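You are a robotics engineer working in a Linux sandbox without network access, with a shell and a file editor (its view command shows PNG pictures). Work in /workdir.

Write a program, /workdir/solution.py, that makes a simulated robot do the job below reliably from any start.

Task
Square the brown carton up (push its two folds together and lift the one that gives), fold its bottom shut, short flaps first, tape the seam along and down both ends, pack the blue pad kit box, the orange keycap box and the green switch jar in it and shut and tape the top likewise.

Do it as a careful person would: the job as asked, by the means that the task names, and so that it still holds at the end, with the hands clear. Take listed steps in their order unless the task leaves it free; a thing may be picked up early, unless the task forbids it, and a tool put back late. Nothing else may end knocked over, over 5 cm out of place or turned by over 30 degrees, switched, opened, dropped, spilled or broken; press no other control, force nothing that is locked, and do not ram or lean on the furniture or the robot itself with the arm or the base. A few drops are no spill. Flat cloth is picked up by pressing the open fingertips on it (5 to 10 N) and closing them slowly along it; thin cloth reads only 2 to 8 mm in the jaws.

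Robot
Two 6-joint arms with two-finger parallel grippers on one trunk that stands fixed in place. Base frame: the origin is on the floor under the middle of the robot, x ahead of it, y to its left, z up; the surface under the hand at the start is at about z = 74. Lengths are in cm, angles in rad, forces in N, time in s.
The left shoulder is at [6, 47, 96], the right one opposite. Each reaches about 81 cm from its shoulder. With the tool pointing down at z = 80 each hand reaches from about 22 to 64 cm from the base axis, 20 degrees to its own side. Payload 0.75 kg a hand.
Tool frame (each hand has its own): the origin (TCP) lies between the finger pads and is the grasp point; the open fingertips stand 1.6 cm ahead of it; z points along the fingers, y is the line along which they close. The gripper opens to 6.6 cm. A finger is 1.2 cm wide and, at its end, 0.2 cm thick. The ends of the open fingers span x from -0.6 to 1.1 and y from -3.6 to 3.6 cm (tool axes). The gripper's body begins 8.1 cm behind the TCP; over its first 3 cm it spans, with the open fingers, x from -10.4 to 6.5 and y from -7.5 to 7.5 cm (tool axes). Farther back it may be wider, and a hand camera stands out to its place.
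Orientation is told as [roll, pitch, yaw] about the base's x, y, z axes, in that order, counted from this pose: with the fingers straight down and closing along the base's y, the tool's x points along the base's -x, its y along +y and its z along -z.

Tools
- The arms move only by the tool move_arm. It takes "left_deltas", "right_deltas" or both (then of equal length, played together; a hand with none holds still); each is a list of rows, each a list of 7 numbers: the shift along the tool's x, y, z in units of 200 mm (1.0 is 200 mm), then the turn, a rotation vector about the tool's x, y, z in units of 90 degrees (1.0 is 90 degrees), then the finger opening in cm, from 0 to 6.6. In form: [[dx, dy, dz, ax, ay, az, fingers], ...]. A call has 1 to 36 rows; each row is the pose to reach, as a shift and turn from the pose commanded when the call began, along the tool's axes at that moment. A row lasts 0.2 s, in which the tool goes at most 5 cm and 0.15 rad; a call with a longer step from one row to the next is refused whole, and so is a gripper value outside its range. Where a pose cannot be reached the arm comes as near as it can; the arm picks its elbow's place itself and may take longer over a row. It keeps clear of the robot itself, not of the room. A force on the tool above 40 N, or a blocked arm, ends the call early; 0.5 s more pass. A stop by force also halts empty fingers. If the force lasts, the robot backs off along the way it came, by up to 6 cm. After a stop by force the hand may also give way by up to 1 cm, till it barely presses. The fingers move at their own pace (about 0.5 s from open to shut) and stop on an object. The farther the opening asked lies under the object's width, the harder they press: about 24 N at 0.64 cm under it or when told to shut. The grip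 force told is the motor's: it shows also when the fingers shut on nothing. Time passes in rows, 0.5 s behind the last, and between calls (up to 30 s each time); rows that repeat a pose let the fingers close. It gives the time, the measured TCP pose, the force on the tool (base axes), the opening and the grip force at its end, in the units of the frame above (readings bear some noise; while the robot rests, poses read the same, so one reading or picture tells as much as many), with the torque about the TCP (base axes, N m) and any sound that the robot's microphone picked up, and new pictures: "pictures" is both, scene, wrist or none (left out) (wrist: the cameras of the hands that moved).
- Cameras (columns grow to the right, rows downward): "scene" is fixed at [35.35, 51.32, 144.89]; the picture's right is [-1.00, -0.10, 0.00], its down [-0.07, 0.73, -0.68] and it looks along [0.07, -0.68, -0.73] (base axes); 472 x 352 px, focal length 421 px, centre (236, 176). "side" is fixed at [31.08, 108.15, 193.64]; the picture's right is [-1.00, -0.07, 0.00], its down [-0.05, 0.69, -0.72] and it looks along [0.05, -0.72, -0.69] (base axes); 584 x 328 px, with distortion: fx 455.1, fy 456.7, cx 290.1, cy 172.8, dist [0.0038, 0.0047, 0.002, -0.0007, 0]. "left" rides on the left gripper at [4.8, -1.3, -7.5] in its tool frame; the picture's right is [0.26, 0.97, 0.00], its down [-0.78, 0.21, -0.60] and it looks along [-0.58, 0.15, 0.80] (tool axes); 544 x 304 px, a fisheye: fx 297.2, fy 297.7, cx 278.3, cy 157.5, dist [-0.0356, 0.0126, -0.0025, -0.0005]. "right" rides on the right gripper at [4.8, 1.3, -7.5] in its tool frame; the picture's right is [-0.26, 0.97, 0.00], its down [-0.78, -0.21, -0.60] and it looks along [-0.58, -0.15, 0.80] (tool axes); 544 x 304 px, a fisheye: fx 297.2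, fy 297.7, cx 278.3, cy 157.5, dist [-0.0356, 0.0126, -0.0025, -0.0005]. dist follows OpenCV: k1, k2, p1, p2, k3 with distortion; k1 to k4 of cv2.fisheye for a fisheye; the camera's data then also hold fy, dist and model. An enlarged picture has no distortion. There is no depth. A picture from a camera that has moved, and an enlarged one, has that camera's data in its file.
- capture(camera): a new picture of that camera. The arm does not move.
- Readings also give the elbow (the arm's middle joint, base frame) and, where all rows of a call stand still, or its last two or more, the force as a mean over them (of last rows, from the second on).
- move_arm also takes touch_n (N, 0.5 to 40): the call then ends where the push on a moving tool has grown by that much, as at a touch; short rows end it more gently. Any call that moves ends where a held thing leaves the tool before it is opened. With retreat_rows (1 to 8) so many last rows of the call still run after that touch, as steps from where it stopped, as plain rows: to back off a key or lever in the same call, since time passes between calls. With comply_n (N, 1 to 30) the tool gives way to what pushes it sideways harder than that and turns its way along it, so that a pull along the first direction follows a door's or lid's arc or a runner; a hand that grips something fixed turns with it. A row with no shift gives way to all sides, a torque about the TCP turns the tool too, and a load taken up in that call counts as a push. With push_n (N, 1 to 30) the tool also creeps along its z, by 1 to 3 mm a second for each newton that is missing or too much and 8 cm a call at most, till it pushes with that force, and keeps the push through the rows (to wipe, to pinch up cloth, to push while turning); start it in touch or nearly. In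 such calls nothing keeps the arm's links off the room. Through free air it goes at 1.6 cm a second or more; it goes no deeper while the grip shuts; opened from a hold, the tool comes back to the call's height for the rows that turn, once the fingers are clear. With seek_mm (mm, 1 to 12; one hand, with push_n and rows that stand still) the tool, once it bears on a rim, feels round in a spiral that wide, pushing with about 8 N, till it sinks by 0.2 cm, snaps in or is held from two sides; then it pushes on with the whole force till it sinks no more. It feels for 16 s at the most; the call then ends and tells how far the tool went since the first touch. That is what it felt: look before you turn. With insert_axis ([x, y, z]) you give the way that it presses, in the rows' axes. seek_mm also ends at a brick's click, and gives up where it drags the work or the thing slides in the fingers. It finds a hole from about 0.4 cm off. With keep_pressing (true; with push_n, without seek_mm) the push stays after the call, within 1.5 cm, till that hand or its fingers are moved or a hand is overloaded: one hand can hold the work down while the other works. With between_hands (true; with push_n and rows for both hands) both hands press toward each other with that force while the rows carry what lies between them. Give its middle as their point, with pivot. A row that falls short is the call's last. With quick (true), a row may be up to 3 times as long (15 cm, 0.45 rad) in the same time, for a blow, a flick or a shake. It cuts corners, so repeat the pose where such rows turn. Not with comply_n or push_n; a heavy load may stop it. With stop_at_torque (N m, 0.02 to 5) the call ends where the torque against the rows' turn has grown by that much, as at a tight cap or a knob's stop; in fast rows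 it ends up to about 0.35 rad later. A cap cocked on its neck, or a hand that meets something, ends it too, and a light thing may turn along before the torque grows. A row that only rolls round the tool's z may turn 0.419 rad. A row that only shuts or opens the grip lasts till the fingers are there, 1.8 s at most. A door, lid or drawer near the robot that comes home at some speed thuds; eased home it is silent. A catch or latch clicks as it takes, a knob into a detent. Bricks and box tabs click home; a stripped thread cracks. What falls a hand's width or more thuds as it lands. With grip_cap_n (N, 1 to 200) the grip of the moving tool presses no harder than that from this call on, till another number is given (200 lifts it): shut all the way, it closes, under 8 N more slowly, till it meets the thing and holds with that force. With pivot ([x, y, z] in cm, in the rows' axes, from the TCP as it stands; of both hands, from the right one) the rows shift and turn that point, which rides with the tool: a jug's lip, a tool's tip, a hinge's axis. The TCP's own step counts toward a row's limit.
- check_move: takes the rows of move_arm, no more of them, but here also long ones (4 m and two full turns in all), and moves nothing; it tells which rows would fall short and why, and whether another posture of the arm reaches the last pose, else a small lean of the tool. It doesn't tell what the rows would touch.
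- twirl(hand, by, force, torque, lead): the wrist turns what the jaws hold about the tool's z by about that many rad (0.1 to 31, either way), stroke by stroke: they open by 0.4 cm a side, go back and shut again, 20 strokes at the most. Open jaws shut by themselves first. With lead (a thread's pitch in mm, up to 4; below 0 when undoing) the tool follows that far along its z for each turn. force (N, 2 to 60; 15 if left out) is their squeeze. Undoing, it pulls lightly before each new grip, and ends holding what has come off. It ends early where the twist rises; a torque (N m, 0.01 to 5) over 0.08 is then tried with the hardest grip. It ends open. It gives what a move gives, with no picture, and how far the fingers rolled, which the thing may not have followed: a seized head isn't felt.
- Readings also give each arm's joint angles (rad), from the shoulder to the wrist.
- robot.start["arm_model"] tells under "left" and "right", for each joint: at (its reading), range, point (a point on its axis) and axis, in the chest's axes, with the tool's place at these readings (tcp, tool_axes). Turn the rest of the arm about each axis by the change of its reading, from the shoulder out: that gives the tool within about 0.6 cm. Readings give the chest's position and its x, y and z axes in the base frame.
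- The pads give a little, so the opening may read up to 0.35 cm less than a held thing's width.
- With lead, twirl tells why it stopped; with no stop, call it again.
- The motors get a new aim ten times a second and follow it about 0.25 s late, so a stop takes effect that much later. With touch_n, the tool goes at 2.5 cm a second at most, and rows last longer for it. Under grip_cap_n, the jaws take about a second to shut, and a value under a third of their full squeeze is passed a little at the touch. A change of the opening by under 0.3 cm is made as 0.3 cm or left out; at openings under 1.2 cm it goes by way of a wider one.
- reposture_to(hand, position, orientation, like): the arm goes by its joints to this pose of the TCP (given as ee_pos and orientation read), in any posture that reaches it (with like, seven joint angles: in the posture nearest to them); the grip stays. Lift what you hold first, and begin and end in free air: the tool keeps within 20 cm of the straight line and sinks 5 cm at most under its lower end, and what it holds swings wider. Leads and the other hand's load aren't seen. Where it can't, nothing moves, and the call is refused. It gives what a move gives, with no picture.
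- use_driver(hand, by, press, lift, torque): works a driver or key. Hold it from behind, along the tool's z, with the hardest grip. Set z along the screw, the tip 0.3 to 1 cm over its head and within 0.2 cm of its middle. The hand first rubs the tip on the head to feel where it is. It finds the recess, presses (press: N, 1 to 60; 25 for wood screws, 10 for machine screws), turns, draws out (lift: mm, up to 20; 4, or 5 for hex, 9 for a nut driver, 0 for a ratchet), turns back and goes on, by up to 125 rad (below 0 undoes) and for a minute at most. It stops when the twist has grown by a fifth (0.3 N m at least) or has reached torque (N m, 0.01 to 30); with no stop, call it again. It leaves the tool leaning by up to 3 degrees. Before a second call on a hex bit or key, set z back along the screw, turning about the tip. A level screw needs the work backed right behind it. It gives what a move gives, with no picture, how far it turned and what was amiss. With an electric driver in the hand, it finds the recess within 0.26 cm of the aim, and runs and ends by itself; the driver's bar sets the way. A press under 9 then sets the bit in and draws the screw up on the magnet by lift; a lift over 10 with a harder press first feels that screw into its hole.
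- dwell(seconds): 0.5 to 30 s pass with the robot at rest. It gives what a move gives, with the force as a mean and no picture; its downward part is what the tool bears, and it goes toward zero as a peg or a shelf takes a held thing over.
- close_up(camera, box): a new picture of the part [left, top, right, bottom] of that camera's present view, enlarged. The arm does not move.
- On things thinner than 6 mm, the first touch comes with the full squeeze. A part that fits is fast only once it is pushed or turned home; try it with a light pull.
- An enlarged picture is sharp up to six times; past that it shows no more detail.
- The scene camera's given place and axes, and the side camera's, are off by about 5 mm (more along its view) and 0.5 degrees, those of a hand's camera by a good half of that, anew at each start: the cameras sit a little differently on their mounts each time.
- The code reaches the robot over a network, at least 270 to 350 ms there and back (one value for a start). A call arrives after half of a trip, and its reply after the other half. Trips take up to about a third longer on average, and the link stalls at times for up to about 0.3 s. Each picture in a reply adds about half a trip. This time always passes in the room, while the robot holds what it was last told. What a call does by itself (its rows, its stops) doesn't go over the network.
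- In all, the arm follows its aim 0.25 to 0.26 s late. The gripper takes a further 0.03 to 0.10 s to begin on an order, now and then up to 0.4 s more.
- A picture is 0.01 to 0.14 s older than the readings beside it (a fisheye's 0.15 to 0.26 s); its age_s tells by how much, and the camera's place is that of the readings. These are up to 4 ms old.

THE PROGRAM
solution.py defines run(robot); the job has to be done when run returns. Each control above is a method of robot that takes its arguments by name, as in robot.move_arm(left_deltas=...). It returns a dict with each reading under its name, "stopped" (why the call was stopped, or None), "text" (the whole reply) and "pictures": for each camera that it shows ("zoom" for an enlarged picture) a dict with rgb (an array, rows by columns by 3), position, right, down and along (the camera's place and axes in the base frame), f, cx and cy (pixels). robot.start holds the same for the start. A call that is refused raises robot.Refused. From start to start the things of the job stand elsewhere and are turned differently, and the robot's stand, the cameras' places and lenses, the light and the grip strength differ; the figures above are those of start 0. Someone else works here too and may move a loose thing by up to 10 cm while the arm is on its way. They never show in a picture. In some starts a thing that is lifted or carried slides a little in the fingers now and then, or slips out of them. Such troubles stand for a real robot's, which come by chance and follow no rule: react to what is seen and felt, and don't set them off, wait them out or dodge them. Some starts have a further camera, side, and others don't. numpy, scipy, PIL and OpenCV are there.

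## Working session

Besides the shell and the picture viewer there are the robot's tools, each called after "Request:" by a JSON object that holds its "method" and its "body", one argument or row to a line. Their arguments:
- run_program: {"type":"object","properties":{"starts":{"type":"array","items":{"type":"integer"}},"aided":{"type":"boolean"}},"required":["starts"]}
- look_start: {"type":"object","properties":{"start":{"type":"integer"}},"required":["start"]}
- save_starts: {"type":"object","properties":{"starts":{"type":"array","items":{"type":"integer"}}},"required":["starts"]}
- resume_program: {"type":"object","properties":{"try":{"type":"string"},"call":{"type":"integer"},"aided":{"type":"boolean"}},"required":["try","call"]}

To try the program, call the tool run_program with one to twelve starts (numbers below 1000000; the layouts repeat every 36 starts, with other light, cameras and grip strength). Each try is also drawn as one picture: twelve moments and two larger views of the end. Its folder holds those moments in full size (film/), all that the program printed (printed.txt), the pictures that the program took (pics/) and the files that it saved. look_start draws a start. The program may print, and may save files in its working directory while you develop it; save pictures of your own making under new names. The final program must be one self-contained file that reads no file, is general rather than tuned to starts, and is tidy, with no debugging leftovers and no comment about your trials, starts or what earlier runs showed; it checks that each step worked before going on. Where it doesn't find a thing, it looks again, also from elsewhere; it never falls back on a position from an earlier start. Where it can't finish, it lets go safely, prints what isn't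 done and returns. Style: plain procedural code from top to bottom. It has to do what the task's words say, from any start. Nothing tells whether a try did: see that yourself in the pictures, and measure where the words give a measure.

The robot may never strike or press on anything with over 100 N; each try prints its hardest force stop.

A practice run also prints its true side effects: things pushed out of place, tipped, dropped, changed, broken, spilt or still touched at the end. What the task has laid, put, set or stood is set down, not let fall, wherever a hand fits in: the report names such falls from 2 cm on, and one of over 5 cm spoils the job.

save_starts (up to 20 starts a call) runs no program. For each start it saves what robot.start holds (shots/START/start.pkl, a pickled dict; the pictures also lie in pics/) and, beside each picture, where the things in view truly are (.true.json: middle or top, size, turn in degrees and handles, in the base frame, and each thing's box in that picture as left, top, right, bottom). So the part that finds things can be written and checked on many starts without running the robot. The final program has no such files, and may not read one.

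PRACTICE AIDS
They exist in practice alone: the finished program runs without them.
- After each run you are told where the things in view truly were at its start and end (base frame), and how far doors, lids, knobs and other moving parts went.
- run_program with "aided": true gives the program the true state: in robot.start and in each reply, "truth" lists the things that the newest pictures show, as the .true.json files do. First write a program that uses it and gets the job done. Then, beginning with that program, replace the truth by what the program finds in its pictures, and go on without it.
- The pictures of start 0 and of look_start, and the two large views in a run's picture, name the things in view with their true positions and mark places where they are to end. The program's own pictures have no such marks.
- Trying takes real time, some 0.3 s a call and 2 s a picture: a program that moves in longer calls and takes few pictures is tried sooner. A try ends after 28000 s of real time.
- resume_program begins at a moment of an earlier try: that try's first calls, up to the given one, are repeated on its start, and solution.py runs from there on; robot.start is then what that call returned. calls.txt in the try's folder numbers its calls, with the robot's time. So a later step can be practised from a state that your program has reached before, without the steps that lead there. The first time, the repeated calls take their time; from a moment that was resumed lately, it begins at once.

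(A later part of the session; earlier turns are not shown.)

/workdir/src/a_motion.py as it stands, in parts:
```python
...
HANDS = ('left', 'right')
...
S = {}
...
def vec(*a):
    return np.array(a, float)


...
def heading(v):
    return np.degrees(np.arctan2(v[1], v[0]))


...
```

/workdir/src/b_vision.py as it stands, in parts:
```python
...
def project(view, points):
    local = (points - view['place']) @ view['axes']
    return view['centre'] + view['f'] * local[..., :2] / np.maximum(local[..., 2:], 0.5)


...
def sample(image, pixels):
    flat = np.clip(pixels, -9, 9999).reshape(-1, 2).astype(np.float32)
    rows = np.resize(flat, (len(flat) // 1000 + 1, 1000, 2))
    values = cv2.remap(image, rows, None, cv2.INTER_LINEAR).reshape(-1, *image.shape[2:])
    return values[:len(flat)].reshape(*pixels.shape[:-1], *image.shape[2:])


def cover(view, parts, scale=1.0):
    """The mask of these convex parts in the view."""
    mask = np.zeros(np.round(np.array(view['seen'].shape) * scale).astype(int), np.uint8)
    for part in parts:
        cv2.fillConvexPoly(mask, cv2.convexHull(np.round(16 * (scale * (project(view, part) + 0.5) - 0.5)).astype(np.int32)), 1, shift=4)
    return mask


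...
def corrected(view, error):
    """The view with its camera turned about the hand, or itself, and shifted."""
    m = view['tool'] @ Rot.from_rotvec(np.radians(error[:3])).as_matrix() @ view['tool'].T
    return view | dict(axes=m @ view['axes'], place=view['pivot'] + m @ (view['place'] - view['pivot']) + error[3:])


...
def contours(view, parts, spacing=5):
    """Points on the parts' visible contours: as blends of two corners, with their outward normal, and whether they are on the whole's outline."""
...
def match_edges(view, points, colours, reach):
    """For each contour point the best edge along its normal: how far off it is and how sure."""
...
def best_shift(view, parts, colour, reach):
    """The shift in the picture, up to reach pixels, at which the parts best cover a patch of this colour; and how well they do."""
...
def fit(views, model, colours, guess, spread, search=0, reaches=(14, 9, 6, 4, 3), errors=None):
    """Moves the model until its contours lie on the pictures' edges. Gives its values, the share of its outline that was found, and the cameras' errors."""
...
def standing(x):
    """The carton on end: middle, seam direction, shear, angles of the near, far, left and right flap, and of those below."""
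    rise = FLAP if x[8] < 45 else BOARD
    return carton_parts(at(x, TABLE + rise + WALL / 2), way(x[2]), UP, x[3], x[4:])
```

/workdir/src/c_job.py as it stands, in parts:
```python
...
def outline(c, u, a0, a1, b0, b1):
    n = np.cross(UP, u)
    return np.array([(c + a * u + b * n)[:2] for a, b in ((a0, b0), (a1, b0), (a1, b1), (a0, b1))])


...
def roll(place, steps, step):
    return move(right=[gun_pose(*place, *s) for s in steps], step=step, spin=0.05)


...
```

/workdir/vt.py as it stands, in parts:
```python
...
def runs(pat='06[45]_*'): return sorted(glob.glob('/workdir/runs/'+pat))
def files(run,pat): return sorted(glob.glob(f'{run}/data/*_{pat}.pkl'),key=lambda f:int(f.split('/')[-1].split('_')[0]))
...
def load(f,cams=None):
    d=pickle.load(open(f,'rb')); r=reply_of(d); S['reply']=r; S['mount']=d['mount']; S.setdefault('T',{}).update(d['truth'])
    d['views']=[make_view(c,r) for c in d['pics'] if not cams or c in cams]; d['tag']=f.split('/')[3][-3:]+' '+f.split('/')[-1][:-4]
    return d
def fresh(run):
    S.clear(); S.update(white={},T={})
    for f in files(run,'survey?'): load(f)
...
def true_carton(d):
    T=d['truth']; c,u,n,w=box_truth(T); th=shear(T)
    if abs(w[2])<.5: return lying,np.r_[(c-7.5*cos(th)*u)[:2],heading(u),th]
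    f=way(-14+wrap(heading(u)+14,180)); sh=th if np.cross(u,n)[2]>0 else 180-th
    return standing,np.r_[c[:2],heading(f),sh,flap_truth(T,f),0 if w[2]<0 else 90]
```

```bash
cd /workdir; cat src/b_vision.py; cat vt.py; cat dm.py; cat lg.sh; cat dry.py
```

```text
# ---------------------------------------------------------------- pictures

FINGER = np.array([(x, y, z) for z, xs, ys in ((1.8, (-0.4, 1.2), (-0.25, 0.5)), (-5.4, (-2.9, 3.4), (0.3, 3.6))) for x in xs for y in ys])


def ramp(x, zero, one):
    return np.clip((x - zero) / (one - zero), 0, 1)


def project(view, points):
    local = (points - view['place']) @ view['axes']
    return view['centre'] + view['f'] * local[..., :2] / np.maximum(local[..., 2:], 0.5)


def on_plane(view, pixels, z):
    rays = np.concatenate([(pixels - view['centre']) / view['f'], np.ones_like(pixels[..., :1])], -1) @ view['axes'].T
    return view['place'] + rays * (z - view['place'][2]) / np.minimum(rays[..., 2:], -0.02)


def sample(image, pixels):
    flat = np.clip(pixels, -9, 9999).reshape(-1, 2).astype(np.float32)
    rows = np.resize(flat, (len(flat) // 1000 + 1, 1000, 2))
    values = cv2.remap(image, rows, None, cv2.INTER_LINEAR).reshape(-1, *image.shape[2:])
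    return values[:len(flat)].reshape(*pixels.shape[:-1], *image.shape[2:])


def cover(view, parts, scale=1.0):
    """The mask of these convex parts in the view."""
    mask = np.zeros(np.round(np.array(view['seen'].shape) * scale).astype(int), np.uint8)
    for part in parts:
        cv2.fillConvexPoly(mask, cv2.convexHull(np.round(16 * (scale * (project(view, part) + 0.5) - 0.5)).astype(np.int32)), 1, shift=4)
    return mask


def make_view(name, reply):
    """A picture without distortion, its camera, and for each colour a map of where it shows."""
    picture = reply['pictures'][name]
    rgb, f, centre = picture['rgb'].astype(np.float32), picture['f'], vec(picture['cx'], picture['cy']) - 0.5
    seen = np.ones(rgb.shape[:2], np.float32)
    view = dict(name=name, place=vec(*picture['position']), axes=np.column_stack([picture[k] for k in ('right', 'down', 'along')]), f=f)
    if picture.get('model') == 'fisheye':
        lens = np.array([[f, 0, centre[0]], [0, picture['fy'], centre[1]], [0, 0, 1]])
        centre = vec(360, 200)
        maps = cv2.fisheye.initUndistortRectifyMap(lens, vec(*picture['dist']), np.eye(3), np.array([[f, 0, 360], [0, f, 200], [0, 0, 1.0]]), (720, 400), cv2.CV_32FC1)
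        rgb, seen = cv2.remap(rgb, *maps, cv2.INTER_CUBIC, borderMode=cv2.BORDER_REPLICATE).clip(0, 255), cv2.remap(seen, *maps, cv2.INTER_NEAREST)
    view.update(centre=centre, seen=seen, pivot=view['place'], tool=view['axes'])
    if name in HANDS:
        p, r = reading(reply, name)
        view.update(pivot=p, tool=r)
        seen[cover(view, [p + ((FINGER + (0, reply[name + '_opening'] / 2, 0)) * (1, side, 1)) @ r.T for side in (-1, 1)]) > 0] = 0
    logs = np.log(cv2.GaussianBlur(rgb, (0, 0), 0.8) + 4)
    light, a, b = logs.mean(2), logs[..., 0] - logs[..., 1], logs[..., 1] - logs[..., 2]
    grey = (seen > 0) & (light > 4.7) & (np.hypot(a, b - 0.05) < 0.18) & (rgb.max(2) < 252)
    if grey.sum() > S['white'].get(name, (0,))[0]:
        S['white'][name] = (grey.sum(), np.median(a[grey]), np.median(b[grey]), np.median(light[grey]))
    _, a0, b0, light0 = S['white'].get(name, (0, 0, 0.05, 5.3))
    a, b, light = a - a0, b - b0, light - light0
    dark = cv2.morphologyEx(((light < -1.05) & (abs(cv2.blur(a, (3, 3))) < 0.13)).astype(np.uint8), cv2.MORPH_OPEN, np.ones((3, 3)))
    view.update(rgb=cv2.GaussianBlur(rgb, (0, 0), 0.6), light=light, a=a, b=b, clear=seen * (1 - dark),
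                brown=ramp(a, 0.09, 0.18) * ramp(b, 0.1, 0.22) * ramp(a, 0.52, 0.42) * (1 - dark),
                orange=ramp(a, 0.3, 0.4) * ramp(b, 0.3, 0.42), red=ramp(a - b, 0.2, 0.4) * ramp(a, 0.35, 0.5),
                blue=ramp(a, -0.12, -0.26) * ramp(b, 0.02, -0.08), green=ramp(a, -0.15, -0.3) * ramp(b, 0.1, 0.25))
    return view


def corrected(view, error):
    """The view with its camera turned about the hand, or itself, and shifted."""
    m = view['tool'] @ Rot.from_rotvec(np.radians(error[:3])).as_matrix() @ view['tool'].T
    return view | dict(axes=m @ view['axes'], place=view['pivot'] + m @ (view['place'] - view['pivot']) + error[3:])


# ---------------------------------------------------------------- fitting a model's edges to pictures

def block(origin, *sides):
    return origin + np.array([(i, j, k) for i in (0, 1) for j in (0, 1) for k in (0, 1)]) @ np.array(sides)


def drum(centre, axis, radius):
    ring = axes(axis, vec(0.6, 0.5, 0.62)) @ np.array([way(a) for a in range(0, 360, 18)]).T
    return np.vstack([centre + radius * ring.T + side * axis / 2 for side in (-1, 1)])


def contours(view, parts, spacing=5):
    """Points on the parts' visible contours: as blends of two corners, with their outward normal, and whether they are on the whole's outline."""
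    corners, starts = np.vstack(parts), np.cumsum([0] + [len(part) for part in parts])
    pixels, rows = project(view, corners), []
    for k in range(len(parts)):
        hull = starts[k] + cv2.convexHull(pixels[starts[k]:starts[k + 1]].astype(np.float32), returnPoints=False).ravel()
        for i, j in zip(hull, np.roll(hull, -1)):
            side = pixels[j] - pixels[i]
            n = int(min(np.linalg.norm(side) / spacing + 0.6, 60))
            rows += [(i, j, (m + 0.5) / n, k, *unit((side[1], -side[0]))) for m in range(n)]
    rows = np.array(rows).reshape(-1, 6)
    ends, t, owner, normal = rows[:, :2].astype(int), rows[:, 2:3], rows[:, 3].astype(int), rows[:, 4:]
    rays = corners[ends[:, 0]] * (1 - t) + corners[ends[:, 1]] * t - view['place']
    points = project(view, view['place'] + rays)
    keep = sample(view['clear'], points) > 0.9
    for k, part in enumerate(parts):
        planes = ConvexHull(part).equations
        slope, room = rays @ planes[:, :3].T, -planes[:, :3] @ view['place'] - planes[:, 3]
        reach = room / np.where(abs(slope) < 1e-9, 1e-9, slope)
        enter, leave = np.where(slope < 0, reach, 0).max(1), np.where(slope >= 0, reach, 9).min(1)
        keep &= (owner == k) | (enter > leave) | (enter > 1 - 0.1 / np.linalg.norm(rays, axis=1))
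    mask = cover(view, parts).astype(np.float32)
    outer = sample(mask, points + 2.5 * normal) + sample(mask, points + 5 * normal) < 0.5
    return dict(ends=ends[keep], t=t[keep], owner=owner[keep], normal=normal[keep], outer=outer[keep], pixels=points[keep])


def match_edges(view, points, colours, reach):
    """For each contour point the best edge along its normal: how far off it is and how sure."""
    steps = np.arange(-reach - 3, reach + 4)
    lines = points['pixels'][:, None] + steps[:, None] * points['normal'][:, None]
    rgb, clear, own = sample(view['rgb'], lines), sample(view['clear'], lines), np.zeros(lines.shape[:2])
    for colour in set(colours):
        mine = np.array(colours)[points['owner']] == colour
        own[mine] = sample(view[colour], lines[mine])
    change = np.linalg.norm(rgb[:, 4:-2] - rgb[:, 2:-4], axis=2)
    sharp = ramp(change / (rgb.mean((1, 2))[:, None] + 30), 0.04, 0.3)
    peak = (change >= np.roll(change, 1, 1)) & (change >= np.roll(change, -1, 1))
    fitting = np.where(points['outer'][:, None], ramp(own[:, :-6] - own[:, 6:], 0.1, 0.7), 0.6 * own[:, :-6] * own[:, 6:])
    sure = sharp * peak * fitting * clear[:, :-6] * clear[:, 6:]
    sure[:, [0, -1]] = 0
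    n, best = np.arange(len(sure)), np.argmax(sure * np.exp(-0.7 * (steps[3:-3] / reach) ** 2), axis=1).clip(1, 2 * reach - 1)
    before, top, after = (change[n, best + k] for k in (-1, 0, 1))
    return steps[3:-3][best] + ((after - before) / (4 * top - 2 * before - 2 * after + 1e-6)).clip(-0.5, 0.5), sure[n, best]


def best_shift(view, parts, colour, reach):
    """The shift in the picture, up to reach pixels, at which the parts best cover a patch of this colour; and how well they do."""
    inside = cover(view, parts, 0.25).astype(np.float32)
    rim = cv2.dilate(inside, np.ones((7, 7))) - inside
    x, y, w, h = cv2.boundingRect((inside + rim).astype(np.uint8))
    if not w:
        return np.zeros(2), 0.0
    shows = cv2.resize((2 * view[colour] - 1) * view['clear'], inside.shape[::-1], interpolation=cv2.INTER_AREA)
    n = int(reach / 4)
    scores = cv2.matchTemplate(np.pad(shows, n)[y:y + h + 2 * n, x:x + w + 2 * n], (inside - 0.7 * rim)[y:y + h, x:x + w], cv2.TM_CCORR)
    spot = np.unravel_index(scores.argmax(), scores.shape)
    return 4.0 * (vec(*spot[::-1]) - n), scores.max() * (4 * np.linalg.norm(parts[0][0] - view['place']) / view['f']) ** 2


def solve(views, model, state, prior, spread, targets):
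    """Least squares over the model's values and each camera's error, so that the contour points come onto their targets."""
    free, n = np.flatnonzero(spread > 0), len(state) - 6 * len(views)

    def residuals(x):
        state[free] = x
        corners, out = np.vstack(model(state[:n])), [(x - prior[free]) / spread[free]]
        for k, (view, (points, goal, weight)) in enumerate(zip(views, targets)):
            moved = corners[points['ends'][:, 0]] * (1 - points['t']) + corners[points['ends'][:, 1]] * points['t']
            miss = np.sum((project(corrected(view, state[n + 6 * k:n + 6 * k + 6]), moved) - goal) * points['normal'], 1)
            out.append(miss * weight)
        return np.concatenate(out)

    state[free] = least_squares(residuals, state[free], x_scale=spread[free], max_nfev=3).x


def fit(views, model, colours, guess, spread, search=0, reaches=(14, 9, 6, 4, 3), errors=None):
    """Moves the model until its contours lie on the pictures' edges. Gives its values, the share of its outline that was found, and the cameras' errors."""
    n = len(guess)
    prior = np.concatenate([guess] + [view['error'] for view in views])
    spread = np.concatenate([spread] + [view['doubt'] for view in views])
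    state = prior.copy() if errors is None else np.concatenate([guess, np.ravel(errors)])
    for reach in ([0] if search else []) + list(reaches):
        parts, targets, found, total = model(state[:n]), [], 0, 1e-6
        for view, error in zip(views, state[n:].reshape(-1, 6)):
            view = corrected(view, error)
            points = contours(view, parts)
            if reach:
                off, sure = match_edges(view, points, colours, reach)
                goal, weight = points['pixels'] + off[:, None] * points['normal'], np.sqrt(sure / (1 + (2.5 * off / reach) ** 2)) / (0.6 * reach)
                found, total = found + np.sum((sure > 0.2) * (abs(off) < 1.6) * points['outer']), total + np.sum(points['outer'])
            else:
                shift, score = best_shift(view, parts, colours[0], search * view['f'] / np.linalg.norm(parts[0][0] - view['place']))
                goal, weight = points['pixels'] + shift, points['outer'] * (score > 0) / 20
            targets.append((points, goal, weight))
        solve(views, model, state, prior, spread, targets)
    return state[:n], found / total, state[n:].reshape(-1, 6)


# ---------------------------------------------------------------- the carton

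def carton_parts(c, u, w, angle, flaps):
    """Walls and flaps of the carton about its middle; the flaps at its +w end, short ones first, have these angles, those at the other end the last one."""
    n = np.cross(w, u)
    slant = WIDTH * (cos(angle) * u + sin(angle) * n)
    a = c - (LENGTH * u + slant) / 2
    sides = [(a + slant, -slant), (a + LENGTH * u, slant), (a + LENGTH * u + slant, -LENGTH * u), (a, LENGTH * u)]
    walls, upper, lower = [], [], []
    for k, (start, side) in enumerate(sides):
        out, half = unit(np.cross(side, w)), WALL / 2 - BOARD * (k < 2)
        walls.append(block(start - half * w, side, 2 * half * w, BOARD * out))
        start, side = start + 0.3 * (k < 2) * unit(side), side - 0.6 * (k < 2) * unit(side)
        for parts, end, bend in ((upper, w, flaps[k]), (lower, -w, flaps[4])):
            parts.append(block(start + half * end, side, (FLAP - 0.1 * (k < 2)) * (cos(bend) * end - sin(bend) * out), BOARD * (cos(bend) * out + sin(bend) * end)))
    return walls + upper + lower


def lying(x):
    """The tube on its front wall: that wall's middle, its direction, and the angle at the left fold."""
    u = way(x[2])
    return carton_parts(at(x, TABLE + BOARD) + WIDTH / 2 * (cos(x[3]) * u + sin(x[3]) * UP), u, np.cross(u, UP), x[3], np.zeros(5))


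def standing(x):
    """The carton on end: middle, seam direction, shear, angles of the near, far, left and right flap, and of those below."""
    rise = FLAP if x[8] < 45 else BOARD
    return carton_parts(at(x, TABLE + rise + WALL / 2), way(x[2]), UP, x[3], x[4:])
# offline vision test helpers
import sys,glob,pickle,time,os
from dm import montage
src=''.join(open(f'/workdir/src/{p}.py').read() for p in ('a_motion','b_vision','b_find','c_job') if os.path.exists(f'/workdir/src/{p}.py'))
exec(compile(src,'lib','exec'))
np.set_printoptions(precision=1,suppress=True,linewidth=200)
_t=open('/workdir/src/b_truth.py').read()
import re
for fn in ('box_truth','shear','flap_truth'): exec(re.search(r'def %s\(.*?\n\n\n'%fn,_t,re.S).group(0))
def runs(pat='06[45]_*'): return sorted(glob.glob('/workdir/runs/'+pat))
def files(run,pat): return sorted(glob.glob(f'{run}/data/*_{pat}.pkl'),key=lambda f:int(f.split('/')[-1].split('_')[0]))
def reply_of(d):
    r={'pictures':d['pics']}
    for h in HANDS:
        p,R=d['pose'][h]; r[h+'_ee_pos']=p; r[h+'_orientation']=Rot.from_matrix(R@DOWN_AXES).as_euler('xyz'); r[h+'_opening']=d['opening'][h]
    return r
def load(f,cams=None):
    d=pickle.load(open(f,'rb')); r=reply_of(d); S['reply']=r; S['mount']=d['mount']; S.setdefault('T',{}).update(d['truth'])
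    d['views']=[make_view(c,r) for c in d['pics'] if not cams or c in cams]; d['tag']=f.split('/')[3][-3:]+' '+f.split('/')[-1][:-4]
    return d
def fresh(run):
    S.clear(); S.update(white={},T={})
    for f in files(run,'survey?'): load(f)
def draw(view,parts,colours=None,bg=None,crop=True):
    im=(view['rgb'] if bg is None else np.dstack([view[bg]*255]*3)).astype(np.uint8).copy(); im[view['clear']<.5]=(im[view['clear']<.5]*.5+np.array([0,0,70])).astype(np.uint8)
    im=cv2.resize(im,None,fx=2,fy=2); P=contours(view,parts); off,sure=match_edges(view,P,colours or ['brown']*len(parts),3)
    for p,o,s,k in zip(P['pixels'],P['outer'],sure,off): cv2.circle(im,tuple(np.round(p*2+.5).astype(int)),2,((0,255,0) if o else (0,200,255)) if s>.2 and abs(k)<1.6 else ((255,0,0) if o else (255,0,255)),-1)
    if crop and len(P['pixels']):
        m=((P['pixels'].min(0)+P['pixels'].max(0))).astype(int); h=max(int(np.ptp(P['pixels'],axis=0).max())+30,60)
        im=cv2.resize(cv2.getRectSubPix(im,(2*h,2*h),tuple(m.astype(float))),(400,400),interpolation=cv2.INTER_AREA)
    return im
def true_carton(d):
    T=d['truth']; c,u,n,w=box_truth(T); th=shear(T)
    if abs(w[2])<.5: return lying,np.r_[(c-7.5*cos(th)*u)[:2],heading(u),th]
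    f=way(-14+wrap(heading(u)+14,180)); sh=th if np.cross(u,n)[2]>0 else 180-th
    return standing,np.r_[c[:2],heading(f),sh,flap_truth(T,f),0 if w[2]<0 else 90]
# dm.py cols scale cams pattern... : montage of dump pictures -> v/m.png
import sys,glob,pickle,cv2,numpy as np
def montage(tiles,cols,sc,out='/workdir/v/m.png'):
    W=max(t.shape[1] for t,_ in tiles); H=max(t.shape[0] for t,_ in tiles); W,H=int(W*sc),int(H*sc)
    M=np.zeros((H*((len(tiles)+cols-1)//cols),W*cols,3),np.uint8)
    for i,(t,n) in enumerate(tiles):
        t=cv2.resize(t,None,fx=sc,fy=sc,interpolation=cv2.INTER_AREA if sc<1 else cv2.INTER_LINEAR)[:H,:W]; y,x=i//cols*H,i%cols*W
        M[y:y+t.shape[0],x:x+t.shape[1]]=t; cv2.putText(M,n,(x+3,y+12),0,.42,(0,255,255),1)
    cv2.imwrite(out,M[...,::-1])
if __name__=='__main__':
    T=[]
    for pat in sys.argv[4:]:
        for f in sorted(glob.glob('/workdir/runs/'+pat)):
            d=pickle.load(open(f,'rb'))
            T+=[(d['pics'][c]['rgb'],f.split('/')[3][-3:]+' '+f.split('/')[-1][:-4]+' '+c) for c in sys.argv[3].split(',') if c in d['pics']]
    montage(T,int(sys.argv[1]),float(sys.argv[2]))
#!/bin/bash
# usage: lg.sh RUN [from-pattern] [grep -v pattern]
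cd /workdir; for d in runs/$1*; do echo "#### $d"; sed -n "/${2:-.}/,\$p" $d/log.txt | grep -vE "${3:-^aside|took|^flat}" | sed -E "s/(ba|fr|le|ri)[BT]=-?[01] //g; s/ +/ /g; s/\[ /[/g" | cut -c1-170; done
import sys,os,json,glob; sys.path.insert(0,'/workdir'); os.chdir('/tmp')
import solution as M
from solution import *
DEV['log']=sys.stdout
n=int(sys.argv[1]) if len(sys.argv)>1 else 6
T={t['name']:t for f in glob.glob(f'/workdir/shots/{n}/pics/*.true.json') for t in json.load(open(f))['things']}
class Fake:
    Refused=Exception
    start=pickle.load(open(f'/workdir/shots/{n}/start.pkl','rb'))
    def __getattr__(s,name):
        def f(**k):
            r=dict(S['reply']); r['stopped']=None; r['text']=''; r['truth']=[]
            for h in S['aim']:
                p,R=S['aim'][h]; r[h+'_ee_pos']=list(p); r[h+'_orientation']=list(Rot.from_matrix(R@DOWN_AXES.T).as_euler('xyz'))
            return r
        return f
for k in ('st','zoom','shot','gun_note','bear_down','sight_gun'): setattr(M,k,lambda *a,**k:True)
M.note=lambda n,*a: None
ST={}
l0=M.lead
def lead(h,p,r):
    ST.setdefault(h,[]).append(np.r_[joints(h,p,r),stretch(h,p,r)]); return l0(h,p,r)
M.lead=lead
def mark(n):
    print('--',n,*[f"| {h[0]} d{a[:,6].max():.1f} q3 {abs(a[:,3]).max():.2f} q4 {a[:,4].min():.2f}..{a[:,4].max():.2f} q5 {abs(a[:,5]).max():.2f}" for h,a in ((h,np.array(v)) for h,v in sorted(ST.items()))]); ST.clear()
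M.mark=mark
M.holding=lambda n:True
M.flap_note=lambda *a:None
M.find_item=lambda n,*a:S['items'][n]
M.things=lambda *a:{}
M.need=lambda *a:None
M.flaps=lambda *a:[95]
M.box_truth=lambda T:[UP]*4
t=T['brown carton']; flat=[at(t['centre'],74),way(t['yaw'])]
M.snap=lambda *a:{}
M.dump=lambda *a:None
M.find_flat=lambda c:(M.look_at(c+vec(0,-5,0),3),tuple(flat))[1]
d0=M.drag
def drag(c,u,g,a): d0(c,u,g,a); flat[:]=g,way(-90)
M.drag=drag
TH=[2,2,2,38,90,90,90]
M.find_tube=lambda c:(M.look_at(c+vec(0,-5,0),3),(*flat,TH.pop(0)))[1]
S['T']=T
S['edge']=EDGES[n]
M.find_standing=lambda c,f,top,n:(M.look_at(c,top-79),(c+OFF.pop() if n=='open' else c,f,vec(90,90,*([-33,-33] if n!='longs' else [52,52])) if n in('shorts','longs') else vec(90,90,90,90) if n=='taped' else np.zeros(4)))[1]
OFF=[0,vec(2,2,0)]*2
g=T.get('red tape gun') or dict(centre=[t['centre'][0]+2,t['centre'][1]-37,0],yaw=-10)
M.find_gun=lambda:(at(g['centre'],74),way(g['yaw']))
if __name__=='__main__': M.run(Fake())
```

```bash
cd /workdir; ls runs | tail -20; ls runs/064_start101/data; python3 dm.py 3 0.8 left,right,scene '064_start10[01]/data/*survey*'
```

```text
060_start107
060_start108
060_start109
060_start110
060_start127
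061_start108
062_start109
063_start100
064_start100
064_start101
064_start103
064_start108
064_start109
064_start127
065_start100
065_start104
065_start105
065_start106
065_start110
065_start127
01_tube.pkl
02_survey1.pkl
03_survey2.pkl
04_item_blue_None.pkl
05_item_blue_8.pkl
06_item_blue_3.4.pkl
07_look_blue.pkl
08_item_orange_None.pkl
09_item_orange_8.pkl
10_item_orange_3.4.pkl
11_look_orange.pkl
12_tube.pkl
13_tube.pkl
14_tube.pkl
15_tube.pkl
16_open_bottom.pkl
17_shorts_bottom.pkl
18_longs_bottom.pkl
19_gun_high.pkl
20_gun_10.pkl
21_gun_4.pkl
22_gun_up.pkl
23_held_side.pkl
24_held_hover.pkl
25_held_hover.pkl
26_held_wall.pkl
27_held_on.pkl
28_held_mid.pkl
29_far_wall.pkl
30_taped_bottom.pkl
31_open_top.pkl
32_open_top.pkl
33_spread_top.pkl
34_look_blue.pkl
35_item_blue_None.pkl
36_item_blue_8.pkl
37_item_blue_3.4.pkl
38_packed_blue.pkl
39_spread_top.pkl
40_look_orange.pkl
41_item_orange_None.pkl
42_item_orange_8.pkl
43_item_orange_3.4.pkl
44_packed_orange.pkl
45_spread_top.pkl
46_look_green.pkl
47_item_green_None.pkl
48_item_green_8.pkl
49_item_green_3.4.pkl
50_packed_green.pkl
51_spread_top.pkl
52_shorts_top.pkl
53_longs_top.pkl
54_longs_top.pkl
55_gun_high.pkl
56_gun_10.pkl
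57_gun_4.pkl
58_gun_up.pkl
59_held_side.pkl
60_held_hover.pkl
61_held_hover.pkl
62_held_wall.pkl
63_held_on.pkl
64_held_mid.pkl
65_far_wall.pkl
```

View /workdir/v/m.png

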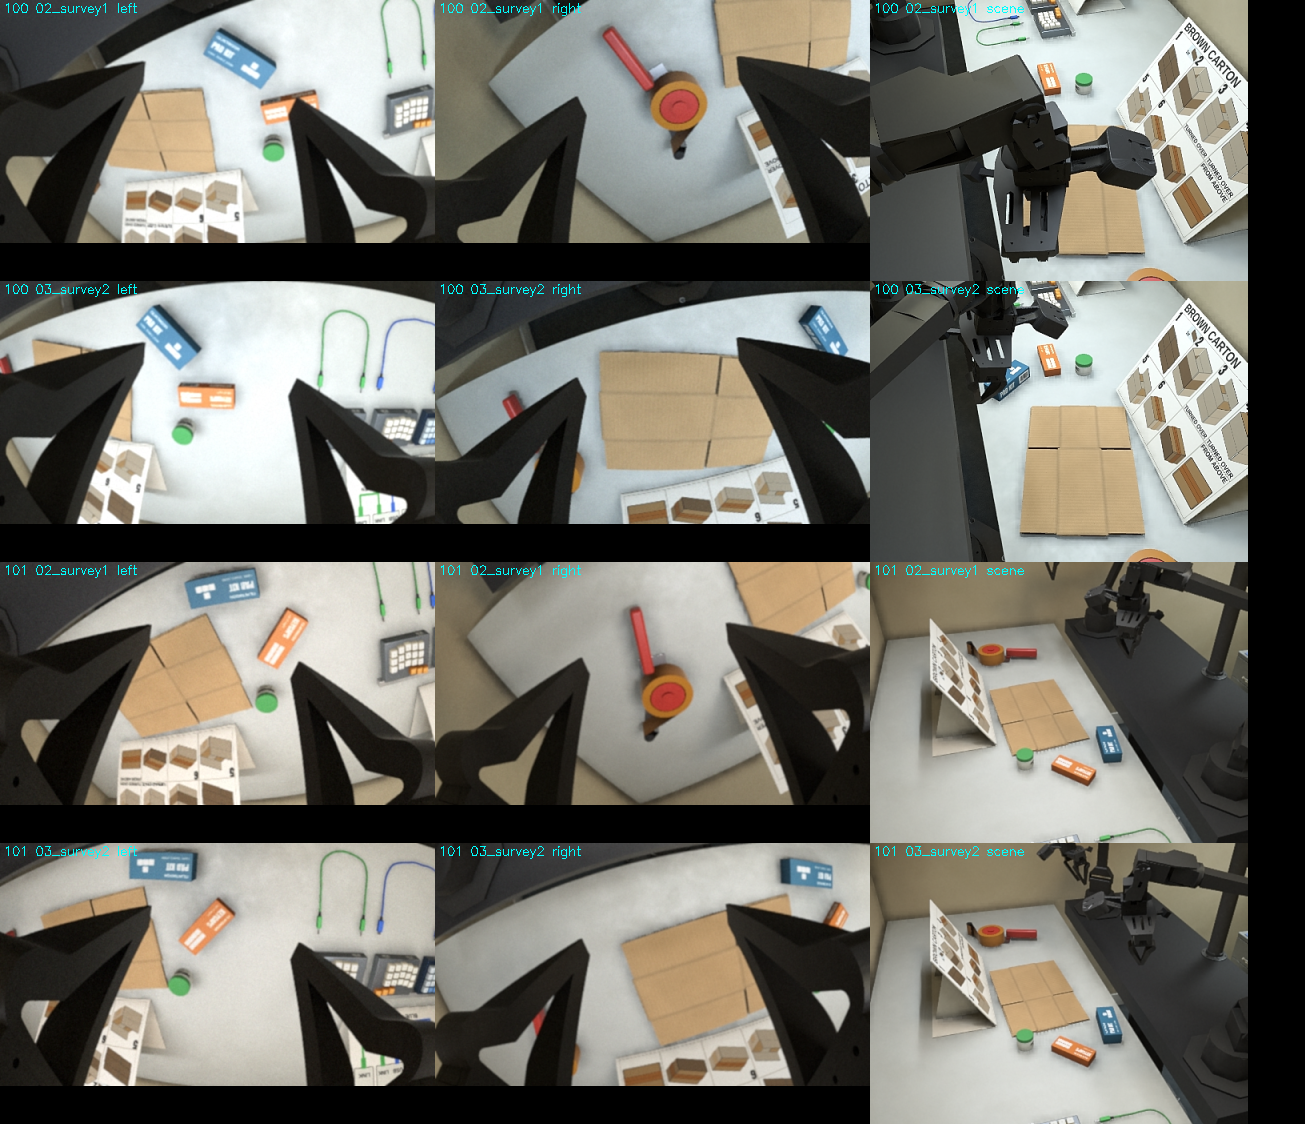

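```bash
cd /workdir; python3 - <<'E'
import re
s=open('src/b_vision.py').read()
old=s[s.index("def contours("):s.index("def match_edges(")]
new='''def contours(view, parts, only=None, spacing=5):
    """Points on the parts' visible contours: as blends of two corners, with their outward normal, and whether they are on the whole's outline."""
    corners, starts = np.vstack(parts), np.cumsum([0] + [len(part) for part in parts])
    pixels, sides = project(view, corners), []
    for k in only or range(len(parts)):
        hull = starts[k] + cv2.convexHull(pixels[starts[k]:starts[k + 1]].astype(np.float32), returnPoints=False).ravel()
        sides += [(i, j, k) for i, j in zip(hull, np.roll(hull, -1))]
    sides = np.array(sides)
    spans = pixels[sides[:, 1]] - pixels[sides[:, 0]]
    counts = np.minimum(np.linalg.norm(spans, axis=1) / spacing + 0.6, 60).astype(int)
    side = np.repeat(np.arange(len(sides)), counts)
    t = ((np.arange(len(side)) - (np.cumsum(counts) - counts)[side] + 0.5) / counts[side])[:, None]
    ends, owner, normal = sides[side, :2], sides[side, 2], spans[side, ::-1] * (1, -1) / np.linalg.norm(spans[side], axis=1, keepdims=True)
    rays = corners[ends[:, 0]] * (1 - t) + corners[ends[:, 1]] * t - view['place']
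    points = project(view, view['place'] + rays)
    keep = sample(view['clear'], points) > 0.9
    for k, part in enumerate(parts):
        planes = ConvexHull(part).equations
        slope, room = rays @ planes[:, :3].T, -planes[:, :3] @ view['place'] - planes[:, 3]
        reach = room / np.where(abs(slope) < 1e-9, 1e-9, slope)
        enter, leave = np.where(slope < 0, reach, 0).max(1), np.where(slope >= 0, reach, 9).min(1)
        keep &= (owner == k) | (enter > leave) | (enter > 1 - 0.1 / np.linalg.norm(rays, axis=1))
    mask = cover(view, parts)
    outer = sample(mask, points + 2.5 * normal) + sample(mask, points + 5 * normal) == 0
    return dict(ends=ends[keep], t=t[keep], owner=owner[keep], normal=normal[keep], outer=outer[keep], pixels=points[keep])


'''
s=s.replace(old,new)
s=s.replace("""    view.update(centre=centre, seen=seen, pivot=view['place'], tool=view['axes'])
""","""    view.update(centre=centre, seen=seen, pivot=view['place'], tool=view['axes'], error=S['error'][name], doubt=S['doubt'][name])
""")
open('src/b_vision.py','w').write(s)
v=open('vt.py').read()
v=v.replace("S.update(white={},T={})","S.update(white={},T={},error={k:np.zeros(6) for k in DOUBT},doubt=dict(DOUBT))")
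open('vt.py','w').write(v)
E
cat > src/b_find.py <<'E'


# ---------------------------------------------------------------- finding things

DOUBT = {'scene': vec(0.3, 0.3, 0.3, 0.3, 0.3, 0.3), 'left': vec(2.5, 2.5, 2.5, 0.4, 0.4, 0.4), 'right': vec(2.5, 2.5, 2.5, 0.4, 0.4, 0.4)}
BROWN = ['brown'] * 12


def calibrated(view):
    return corrected(view, view['error'])


def agreement(views, parts, colours, only=None):
    """How well the parts, or only some of them, explain the pictures: by the area of their colour that they cover and by their edges."""
    total = 0
    for view in views:
        points, size = contours(view, parts, only), np.linalg.norm(parts[0][0] - view['place']) / view['f']
        off, sure = match_edges(view, points, colours, 4)
        area = np.sum(((2 * view[colours[0]] - 1) * view['clear'])[cover(view, parts) > 0])
        total += area * size ** 2 + 10 * size * np.sum(sure * np.exp(-(off / 2.5) ** 2) - 0.12)
    return total


def locate(views, model, colours, guesses, spread, search, tries=2):
    """Fits the model from the most promising guesses; gives the best fit."""
    def promise(x):
        parts = model(x)
        return sum(best_shift(calibrated(v), parts, colours[0], search * v['f'] / np.linalg.norm(parts[0][0] - v['place']))[1] for v in views)

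    fits = [fit(views, model, colours, x, spread, search) for x in sorted(guesses, key=promise, reverse=True)[:tries]]
    return max(fits, key=lambda f: agreement(list(map(corrected, views, f[2])), model(f[0]), colours))


def learn(views, errors):
    """Keeps what a good fit has shown of the errors of the hands' cameras."""
    for view, error in zip(views, errors):
        name = view['name']
        if name in HANDS:
            known = S['doubt'][name][0] < 2
            S['error'][name] = (S['error'][name] + (0.3 if known else 1) * (error - S['error'][name])) * vec(1, 1, 1, 0, 0, 0)
            S['doubt'][name] = vec(0.9, 0.9, 0.9, 0.4, 0.4, 0.4)


def see_tube(views, c, yaws, angles, search):
    guesses = [np.r_[c[:2], yaw, angle] for yaw in yaws for angle in angles]
    return locate(views, lying, BROWN, guesses, vec(8, 8, 12, 25), search)


def see_standing(views, c, f, flaps, below, search):
    guesses = [np.r_[c[:2], heading(f) + yaw, 90, flaps, below] for yaw in range(-24, 25, 8)]
    spread = vec(5, 5, 10, 3, 0, 0, 0, 0, 0)
    x, share, errors = locate(views, standing, BROWN, guesses, spread, search, 1)
    spread[4:8] = 8
    for _ in range(2):
        seen = list(map(corrected, views, errors))
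        for k in (6, 7, 4, 5):
            options = [np.r_[x[:k], angle, x[k + 1:]] for angle in range(-60, 96 if k > 5 else 140, 5)]
            x = max(options, key=lambda y: agreement(seen, standing(y), BROWN, [k]))
        x, share, errors = fit(views, standing, BROWN, x, spread, 0, (8, 5, 3), errors)
    return x, share, errors
E
cat > t3.py <<'E'
from vt import *
import pickle
out=[]
for run in runs(sys.argv[1]):
    fresh(run); prev=None
    for f in files(run,'tube'):
        d=load(f); V=d['views']
        try: m,tr=true_carton(d)
        except Exception: continue
        t=time.time()
        if prev is None: x,sh,E=see_tube(V,vec(41,-9),range(-130,-49,8),[2],22)
        else: x,sh,E=see_tube(V,tr[:2]+vec(2,-2),range(-106,-73,8),[2,15,30,45,65,90,110],8)
        prev=x
        if sh>.5: learn(V,E)
        out.append(x-tr[:4])
        print(d['tag'],'th=%.0f'%tr[3],x-tr[:4],'%.2f'%sh,E[0,:3],E[1,:3],'%.1fs'%(time.time()-t))
out=np.array(out); print('mean',out.mean(0).round(2).tolist(),'sd',out.std(0).round(2).tolist())
E
python3 t3.py '06[45]_*'
```

```text
100 01_tube th=2 [ 0.5 -0.1 -0.4  0.1] 0.81 [ 0.6  1.5 -2.1] [ 3.2  0.7 -2.8] 1.2s
100 12_tube th=2 [ 0.4 -0.2 -0.1 -0.7] 0.81 [ 1.1  1.6 -2.1] [ 3.4  0.7 -2.5] 1.4s
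100 13_tube th=2 [ 0.7 -0.2 -0.7  0.5] 0.86 [ 0.4  1.2 -2.5] [ 3.7  0.1 -2.8] 1.4s
100 14_tube th=73 [ 0.1 -0.1  0.1  0.7] 0.79 [ 1.3  1.4 -2.4] [ 2.8 -0.  -2.9] 1.4s
100 15_tube th=92 [ 0.2 -0.4 -0.  -0.4] 0.84 [ 1.1  1.4 -2.4] [ 3.5  0.4 -2.7] 1.4s
101 01_tube th=2 [ 0.8 -0.7 -0.4 -0.8] 0.80 [ 0.2  1.8 -2. ] [-0.  -1.1 -2.3] 1.2s
101 12_tube th=2 [ 0.9 -0.8 -0.4 -1.5] 0.83 [ 0.3  1.6 -2.1] [ 0.1 -1.  -2.4] 1.4s
101 13_tube th=2 [ 0.8 -0.7  0.  -1.1] 0.87 [ 0.2  1.6 -2.5] [ 0.1 -0.9 -2.6] 1.3s
101 14_tube th=74 [ 0.5 -0.6 -0.7  0. ] 0.84 [ 0.6  1.8 -2.7] [-0.3 -0.6 -2.5] 1.5s
101 15_tube th=92 [ 0.5 -0.5 -0.2 -0. ] 0.79 [ 0.5  2.  -2.8] [-0.4 -0.7 -2.6] 1.4s
103 01_tube th=2 [ 0.7 -0.3 -0.2  1.3] 0.83 [ 0.2 -2.   0.7] [1.8 0.6 1.4] 1.3s
103 16_tube th=2 [ 0.8 -0.5  0.1 -0.6] 0.85 [ 0.1 -1.7  0.6] [1.6 1.3 1.3] 1.3s
103 17_tube th=2 [ 0.7 -0.4  0.2 -0.6] 0.86 [ 0.3 -1.8  1. ] [2.1 0.9 1.3] 1.2s
103 18_tube th=80 [ 0.4 -0.2 -0.4  0.3] 0.86 [ 0.7 -1.6  0.8] [1.6 0.9 1.3] 1.2s
108 01_tube th=2 [ 1.  -1.  -0.7  0. ] 0.94 [-3.2  0.4 -1.2] [-0.5 -4.8 -3.1] 1.1s
108 16_tube th=2 [ 0.8 -0.7 -0.5 -1.5] 0.86 [-3.4  1.1 -1.3] [ 0.3 -4.6 -3.3] 1.1s
108 17_tube th=2 [ 0.7 -1.   0.2 -1.3] 0.89 [-3.2  0.9 -1.2] [-0.6 -4.7 -3.4] 1.1s
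108 18_tube th=52 [ 0.6 -0.9  0.1 -0.2] 0.91 [-2.5  0.7 -1.6] [-1.5 -4.5 -3.8] 1.5s
108 19_tube th=92 [ 0.4 -0.9 -0.  -0.1] 0.80 [-2.9  1.4 -1.5] [-1.2 -4.3 -3.5] 1.6s
109 01_tube th=2 [0.5 0.  0.4 1. ] 0.87 [-0.7  0.8 -0.9] [-1.8 -2.2 -1.7] 1.1s
109 16_tube th=2 [ 0.5  0.4  0.6 -1.3] 0.86 [-0.9  1.1 -0.9] [-2.2 -2.4 -1.5] 1.4s
109 17_tube th=2 [ 0.6  0.3 -0.2  0.4] 0.67 [-1.4  0.6 -0.8] [-2.2 -2.4 -1.6] 1.4s
109 18_tube th=45 [ 0.4  0.3  0.3 -0.1] 0.86 [-1.  1. -1.] [-2.2 -2.1 -2.1] 1.4s
109 19_tube th=91 [ 0.5  0.8 -0.8  1.6] 0.61 [-1.7  1.5 -1.2] [-2.9 -2.7 -2.3] 1.3s
127 01_tube th=2 [ 0.9  0.1 -0.5 -0.9] 0.82 [ 3.2 -0.9 -2.1] [ 3.   2.8 -1.7] 1.2s
127 20_tube th=2 [ 0.7 -0.1 -0.5 -0.6] 0.89 [ 3.5 -0.8 -2.3] [ 3.3  2.4 -1.6] 1.4s
127 21_tube th=2 [ 0.8 -0.  -0.7 -0.6] 0.64 [ 3.5 -1.1 -2.4] [ 3.3  2.5 -1.2] 1.3s
127 22_tube th=2 [ 0.7 -0.2 -0.5 -0.7] 0.69 [ 3.6 -1.3 -2.3] [ 3.5  2.5 -1.2] 1.7s
127 23_tube th=16 [ 0.4 -0.  -0.6 -0.4] 0.94 [ 3.8 -1.7 -2.5] [ 3.1  2.4 -1.3] 1.6s
127 24_tube th=18 [ 0.4 -0.  -0.4 -0.1] 0.92 [ 3.9 -1.5 -2.7] [ 3.6  2.2 -1.6] 1.6s
127 25_tube th=20 [ 0.4 -0.  -0.7  0. ] 0.96 [ 4.  -1.7 -2.7] [ 3.6  1.9 -1.5] 1.4s
100 01_tube th=2 [ 0.4 -0.  -0.4 -0.3] 0.76 [ 0.6  1.6 -2.1] [ 3.1  0.7 -2.7] 1.5s
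100 12_tube th=2 [ 0.4 -0.2 -0.2 -0.9] 0.81 [ 1.   1.6 -2.2] [ 3.3  0.6 -2.4] 1.5s
100 13_tube th=2 [ 0.6 -0.2 -1.   0.5] 0.83 [ 0.5  1.3 -2.3] [ 3.6  0.2 -2.8] 1.5s
100 14_tube th=2 [ 0.5 -0.3 -0.6 -0.1] 0.82 [ 0.5  1.4 -2.3] [ 3.3  0.4 -2.9] 1.5s
100 15_tube th=2 [ 0.3 -0.2 -0.3  0.6] 0.84 [ 0.7  1.4 -2. ] [ 3.6  0.4 -3.1] 1.5s
100 16_tube th=25 [-0.  -0.1  0.1 -0.2] 0.83 [ 1.2  1.8 -2.3] [ 3.   0.6 -2.8] 1.5s
100 17_tube th=91 [ 0.   0.2 -0.4  1.9] 0.74 [ 0.2  3.  -2.7] [ 3.   0.1 -3. ] 1.5s
104 01_tube th=2 [ 0.4 -0.1 -0.2 -0. ] 0.79 [1.2 0.9 2.9] [-2.3 -0.8 -0.3] 1.2s
104 12_tube th=2 [ 0.3 -0.1 -0.   0. ] 0.83 [1.1 1.2 3.1] [-2.4 -0.1  0.1] 1.1s
104 13_tube th=2 [ 0.2 -0.   0.1 -0.9] 0.81 [1.1 1.4 3.3] [-2.6  0.2  0.3] 1.1s
104 14_tube th=2 [ 0.3 -0.1 -0.1 -1. ] 0.82 [1.1 1.4 3.3] [-2.5  0.2  0.6] 1.3s
104 15_tube th=23 [ 0.2  0.1 -0.2 -0.8] 0.71 [1.3 1.6 3.2] [-3.   0.1  0.8] 1.2s
104 16_tube th=32 [  1.1   2.8   0.6 -31.2] 0.20 [-0.5  2.1  2.7] [-2.5  0.6  0.1] 1.4s
104 17_tube th=32 [  0.7   1.   -1.5 -14.7] 0.39 [1.1 1.2 2.7] [-2.1  0.2  0.1] 1.3s
104 18_tube th=32 [  0.7   1.   -1.4 -14.3] 0.34 [1.1 1.2 2.8] [-2.2  0.   0.2] 1.4s
104 19_tube th=32 [  0.4   1.3  -0.3 -16.7] 0.34 [1.1 1.6 2.5] [-2.2  0.2  0.6] 1.3s
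104 20_tube th=32 [  0.7   1.2  -0.8 -15.3] 0.35 [1.1 1.3 2.3] [-2.1  0.   0.8] 1.3s
104 21_tube th=32 [  0.8   0.8  -1.2 -12.2] 0.35 [1.3 1.  3.1] [-2.1  0.1  0.3] 1.5s
104 22_tube th=32 [  0.7   0.9  -1.6 -14.3] 0.33 [1.2 1.2 2.7] [-2.   0.4  0.1] 1.5s
104 23_tube th=32 [  0.7   0.8  -0.9 -13.8] 0.32 [1.4 1.1 2.2] [-2.1  0.2  1.2] 1.4s
104 24_tube th=32 [  0.7   0.8  -0.4 -13.7] 0.27 [1.3 1.2 2.7] [-2.   0.2  1.2] 1.4s
104 25_tube th=32 [  0.7   1.   -0.3 -15. ] 0.32 [1.2 1.3 2.1] [-2.1 -0.   1. ] 1.4s
105 01_tube th=2 [-0.   1.1  0.3 -0.9] 0.63 [-2.4 -0.6  0.8] [ 1.  -2.4 -0.1] 1.2s
105 16_tube th=2 [ 0.1  1.2  0.6 -0.9] 0.85 [-2.5 -0.4  1.3] [ 2.2 -1.3  0.4] 1.4s
105 17_tube th=2 [ 0.   0.9 -0.2 -0.4] 0.89 [-2.7 -0.9  1.9] [ 1.4 -2.4  0.3] 1.6s
105 18_tube th=27 [-0.2  0.9  0.1 -0.5] 0.90 [-2.5 -0.6  1.5] [ 1.2 -2.3  0.2] 1.4s
105 19_tube th=91 [-0.1  0.7  0.4 -0.3] 0.82 [-2.5 -0.9  1.2] [ 1.5 -2.   0.4] 1.6s
106 01_tube th=2 [ 0.8 -0.2  0.6  0.9] 0.89 [-0.9  0.1 -0.1] [-0.5 -1.4  0.4] 1.3s
106 16_tube th=2 [ 0.6 -0.2  0.6  0.5] 0.90 [-0.5  0.3 -0.2] [-0.4 -1.6  0.4] 1.4s
106 17_tube th=2 [ 0.6 -0.2  1.  -0.1] 0.88 [-0.9  0.3 -0.1] [-0.2 -0.9  0. ] 1.5s
106 18_tube th=2 [ 0.9 -0.2  0.8  0.1] 0.74 [-1.2  0.2 -0.5] [ 0.  -1.3  0.4] 1.4s
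106 19_tube th=2 [ 0.6 -0.1  1.1 -0.4] 0.85 [-0.9  0.3 -0.1] [-0.2 -1.  -0. ] 1.3s
106 20_tube th=26 [0.5 0.1 0.5 0.6] 0.92 [-0.8  0.3 -0.1] [-0.6 -1.1  0.1] 1.4s
106 21_tube th=91 [ 0.4  0.   0.2 -0. ] 0.92 [-0.4  0.6 -0.1] [-0.5 -0.8  0.4] 1.5s
110 01_tube th=2 [ 0.8  0.   0.5 -0.1] 0.88 [ 0.6  0.3 -1.4] [ 2.4 -1.4 -0.1] 1.2s
110 16_tube th=2 [ 0.4 -0.   0.8 -0.7] 0.86 [ 0.8  0.4 -1.9] [ 2.9 -0.5  0.3] 1.2s
110 17_tube th=2 [ 0.5 -0.3  0.6 -0.4] 0.85 [ 0.7  0.4 -1.6] [ 2.8 -1.2  0. ] 1.2s
110 18_tube th=24 [ 0.3 -0.2  0.3 -0.5] 0.88 [ 0.9  0.7 -1.4] [ 2.3 -1.1  0.1] 1.2s
110 19_tube th=91 [ 0.3 -0.3  0.6  0.2] 0.75 [ 1.2  0.9 -1.5] [ 2.6 -1.   0.2] 1.2s
127 01_tube th=2 [ 0.7  0.2 -0.6 -1.3] 0.87 [ 3.2 -0.7 -2. ] [ 2.5  2.7 -1.4] 1.2s
127 16_tube th=2 [ 0.7 -0.1 -0.6 -0.3] 0.90 [ 3.5 -0.9 -2.4] [ 3.3  2.5 -1.5] 1.3s
127 17_tube th=2 [ 0.9  0.  -0.4 -0.7] 0.64 [ 3.4 -1.1 -2.4] [ 3.3  2.5 -1.2] 1.4s
127 18_tube th=2 [ 0.4 -0.3 -0.2 -0. ] 0.92 [ 3.9 -0.9 -2.1] [ 2.9  3.  -0.9] 1.6s
127 19_tube th=2 [ 0.9 -0.1 -0.3 -0.7] 0.69 [ 3.6 -1.  -2.3] [ 3.2  2.6 -1.1] 1.3s
127 20_tube th=25 [ 0.6 -0.  -0.5  0.9] 0.75 [ 3.6 -1.1 -2.1] [ 2.9  2.8 -1.7] 1.4s
127 21_tube th=91 [ 0.4  0.2 -0.7  0.1] 0.78 [ 3.6 -0.7 -2.4] [ 2.8  2.8 -1.4] 1.3s
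mean [0.52, 0.07, -0.17, -2.27] sd [0.27, 0.62, 0.56, 5.7]
```

```bash
cd /workdir; cat > t4.py <<'E'
import vt
from vt import *
D=[]
for run in runs('06[45]_*')[1:]:
    fresh(run)
    for f in files(run,'tube')[:2]+files(run,'open_bottom')[:1]+files(run,'open_top')[:1]:
        d=load(f); D.append(d)
me=vt.match_edges
for bias in (0,0.3,0.6):
    def m2(*a):
        o,s=me(*a); return o+bias,s
    vt.match_edges=m2
    R={}
    for d in D:
        try: m,tr=true_carton(d)
        except Exception: continue
        sp=vec(8,8,12,10) if m is lying else vec(5,5,10,3,8,8,8,8,0)
        x,sh,E=vt.fit(d['views'],m,BROWN,tr,sp,4)
        R.setdefault(d['name'],[]).append(np.r_[(x-tr)[:4],sh,E[0,3:],E[1,3:],E[2,3:]])
    for k,v in R.items(): print(bias,k,np.mean(v,0).round(2).tolist(),np.std(v,0).round(2)[:4].tolist())
E
python3 t4.py; python3 dm.py 3 0.8 left,right,scene '065_start104/data/1[67]_tube*'
```

```text
0 tube [0.52, -0.2, 0.0, 0.01, 0.87, -0.09, -0.01, -0.04, 0.02, 0.04, -0.04, 0.04, -0.02, 0.02] [0.3, 0.46, 0.5, 0.56]
0 open_bottom [0.16, -0.17, -0.2, -0.2, 0.84, -0.0, -0.08, 0.39, 0.06, 0.05, 0.2, -0.03, 0.02, 0.18] [0.2, 0.54, 0.66, 0.37]
0 open_top [0.24, 0.02, 0.12, -0.06, 0.81, 0.04, -0.11, 0.36, 0.01, 0.23, 0.22, -0.03, -0.07, 0.04] [0.24, 0.39, 0.54, 0.25]
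0.3 tube [0.4, -0.19, 0.01, 0.48, 0.87, -0.1, -0.02, -0.08, 0.04, 0.11, -0.06, 0.03, -0.05, -0.05] [0.28, 0.45, 0.46, 0.47]
0.3 open_bottom [0.1, -0.15, -0.11, -0.21, 0.85, 0.01, -0.08, 0.31, 0.05, 0.08, 0.1, -0.04, -0.0, 0.09] [0.21, 0.51, 0.65, 0.37]
0.3 open_top [0.14, 0.08, 0.13, -0.11, 0.83, 0.04, -0.08, 0.28, 0.03, 0.23, 0.08, -0.04, -0.08, -0.04] [0.23, 0.37, 0.55, 0.23]
0.6 tube [0.29, -0.15, -0.01, 0.9, 0.86, -0.09, -0.03, -0.12, 0.05, 0.14, -0.1, 0.02, -0.06, -0.12] [0.3, 0.46, 0.48, 0.47]
0.6 open_bottom [0.06, -0.13, -0.01, -0.22, 0.86, 0.04, -0.08, 0.22, 0.05, 0.13, 0.01, -0.05, -0.03, -0.02] [0.2, 0.48, 0.66, 0.37]
0.6 open_top [0.06, 0.11, 0.16, -0.12, 0.83, 0.04, -0.05, 0.19, 0.04, 0.21, -0.05, -0.05, -0.09, -0.12] [0.23, 0.38, 0.55, 0.21]
```

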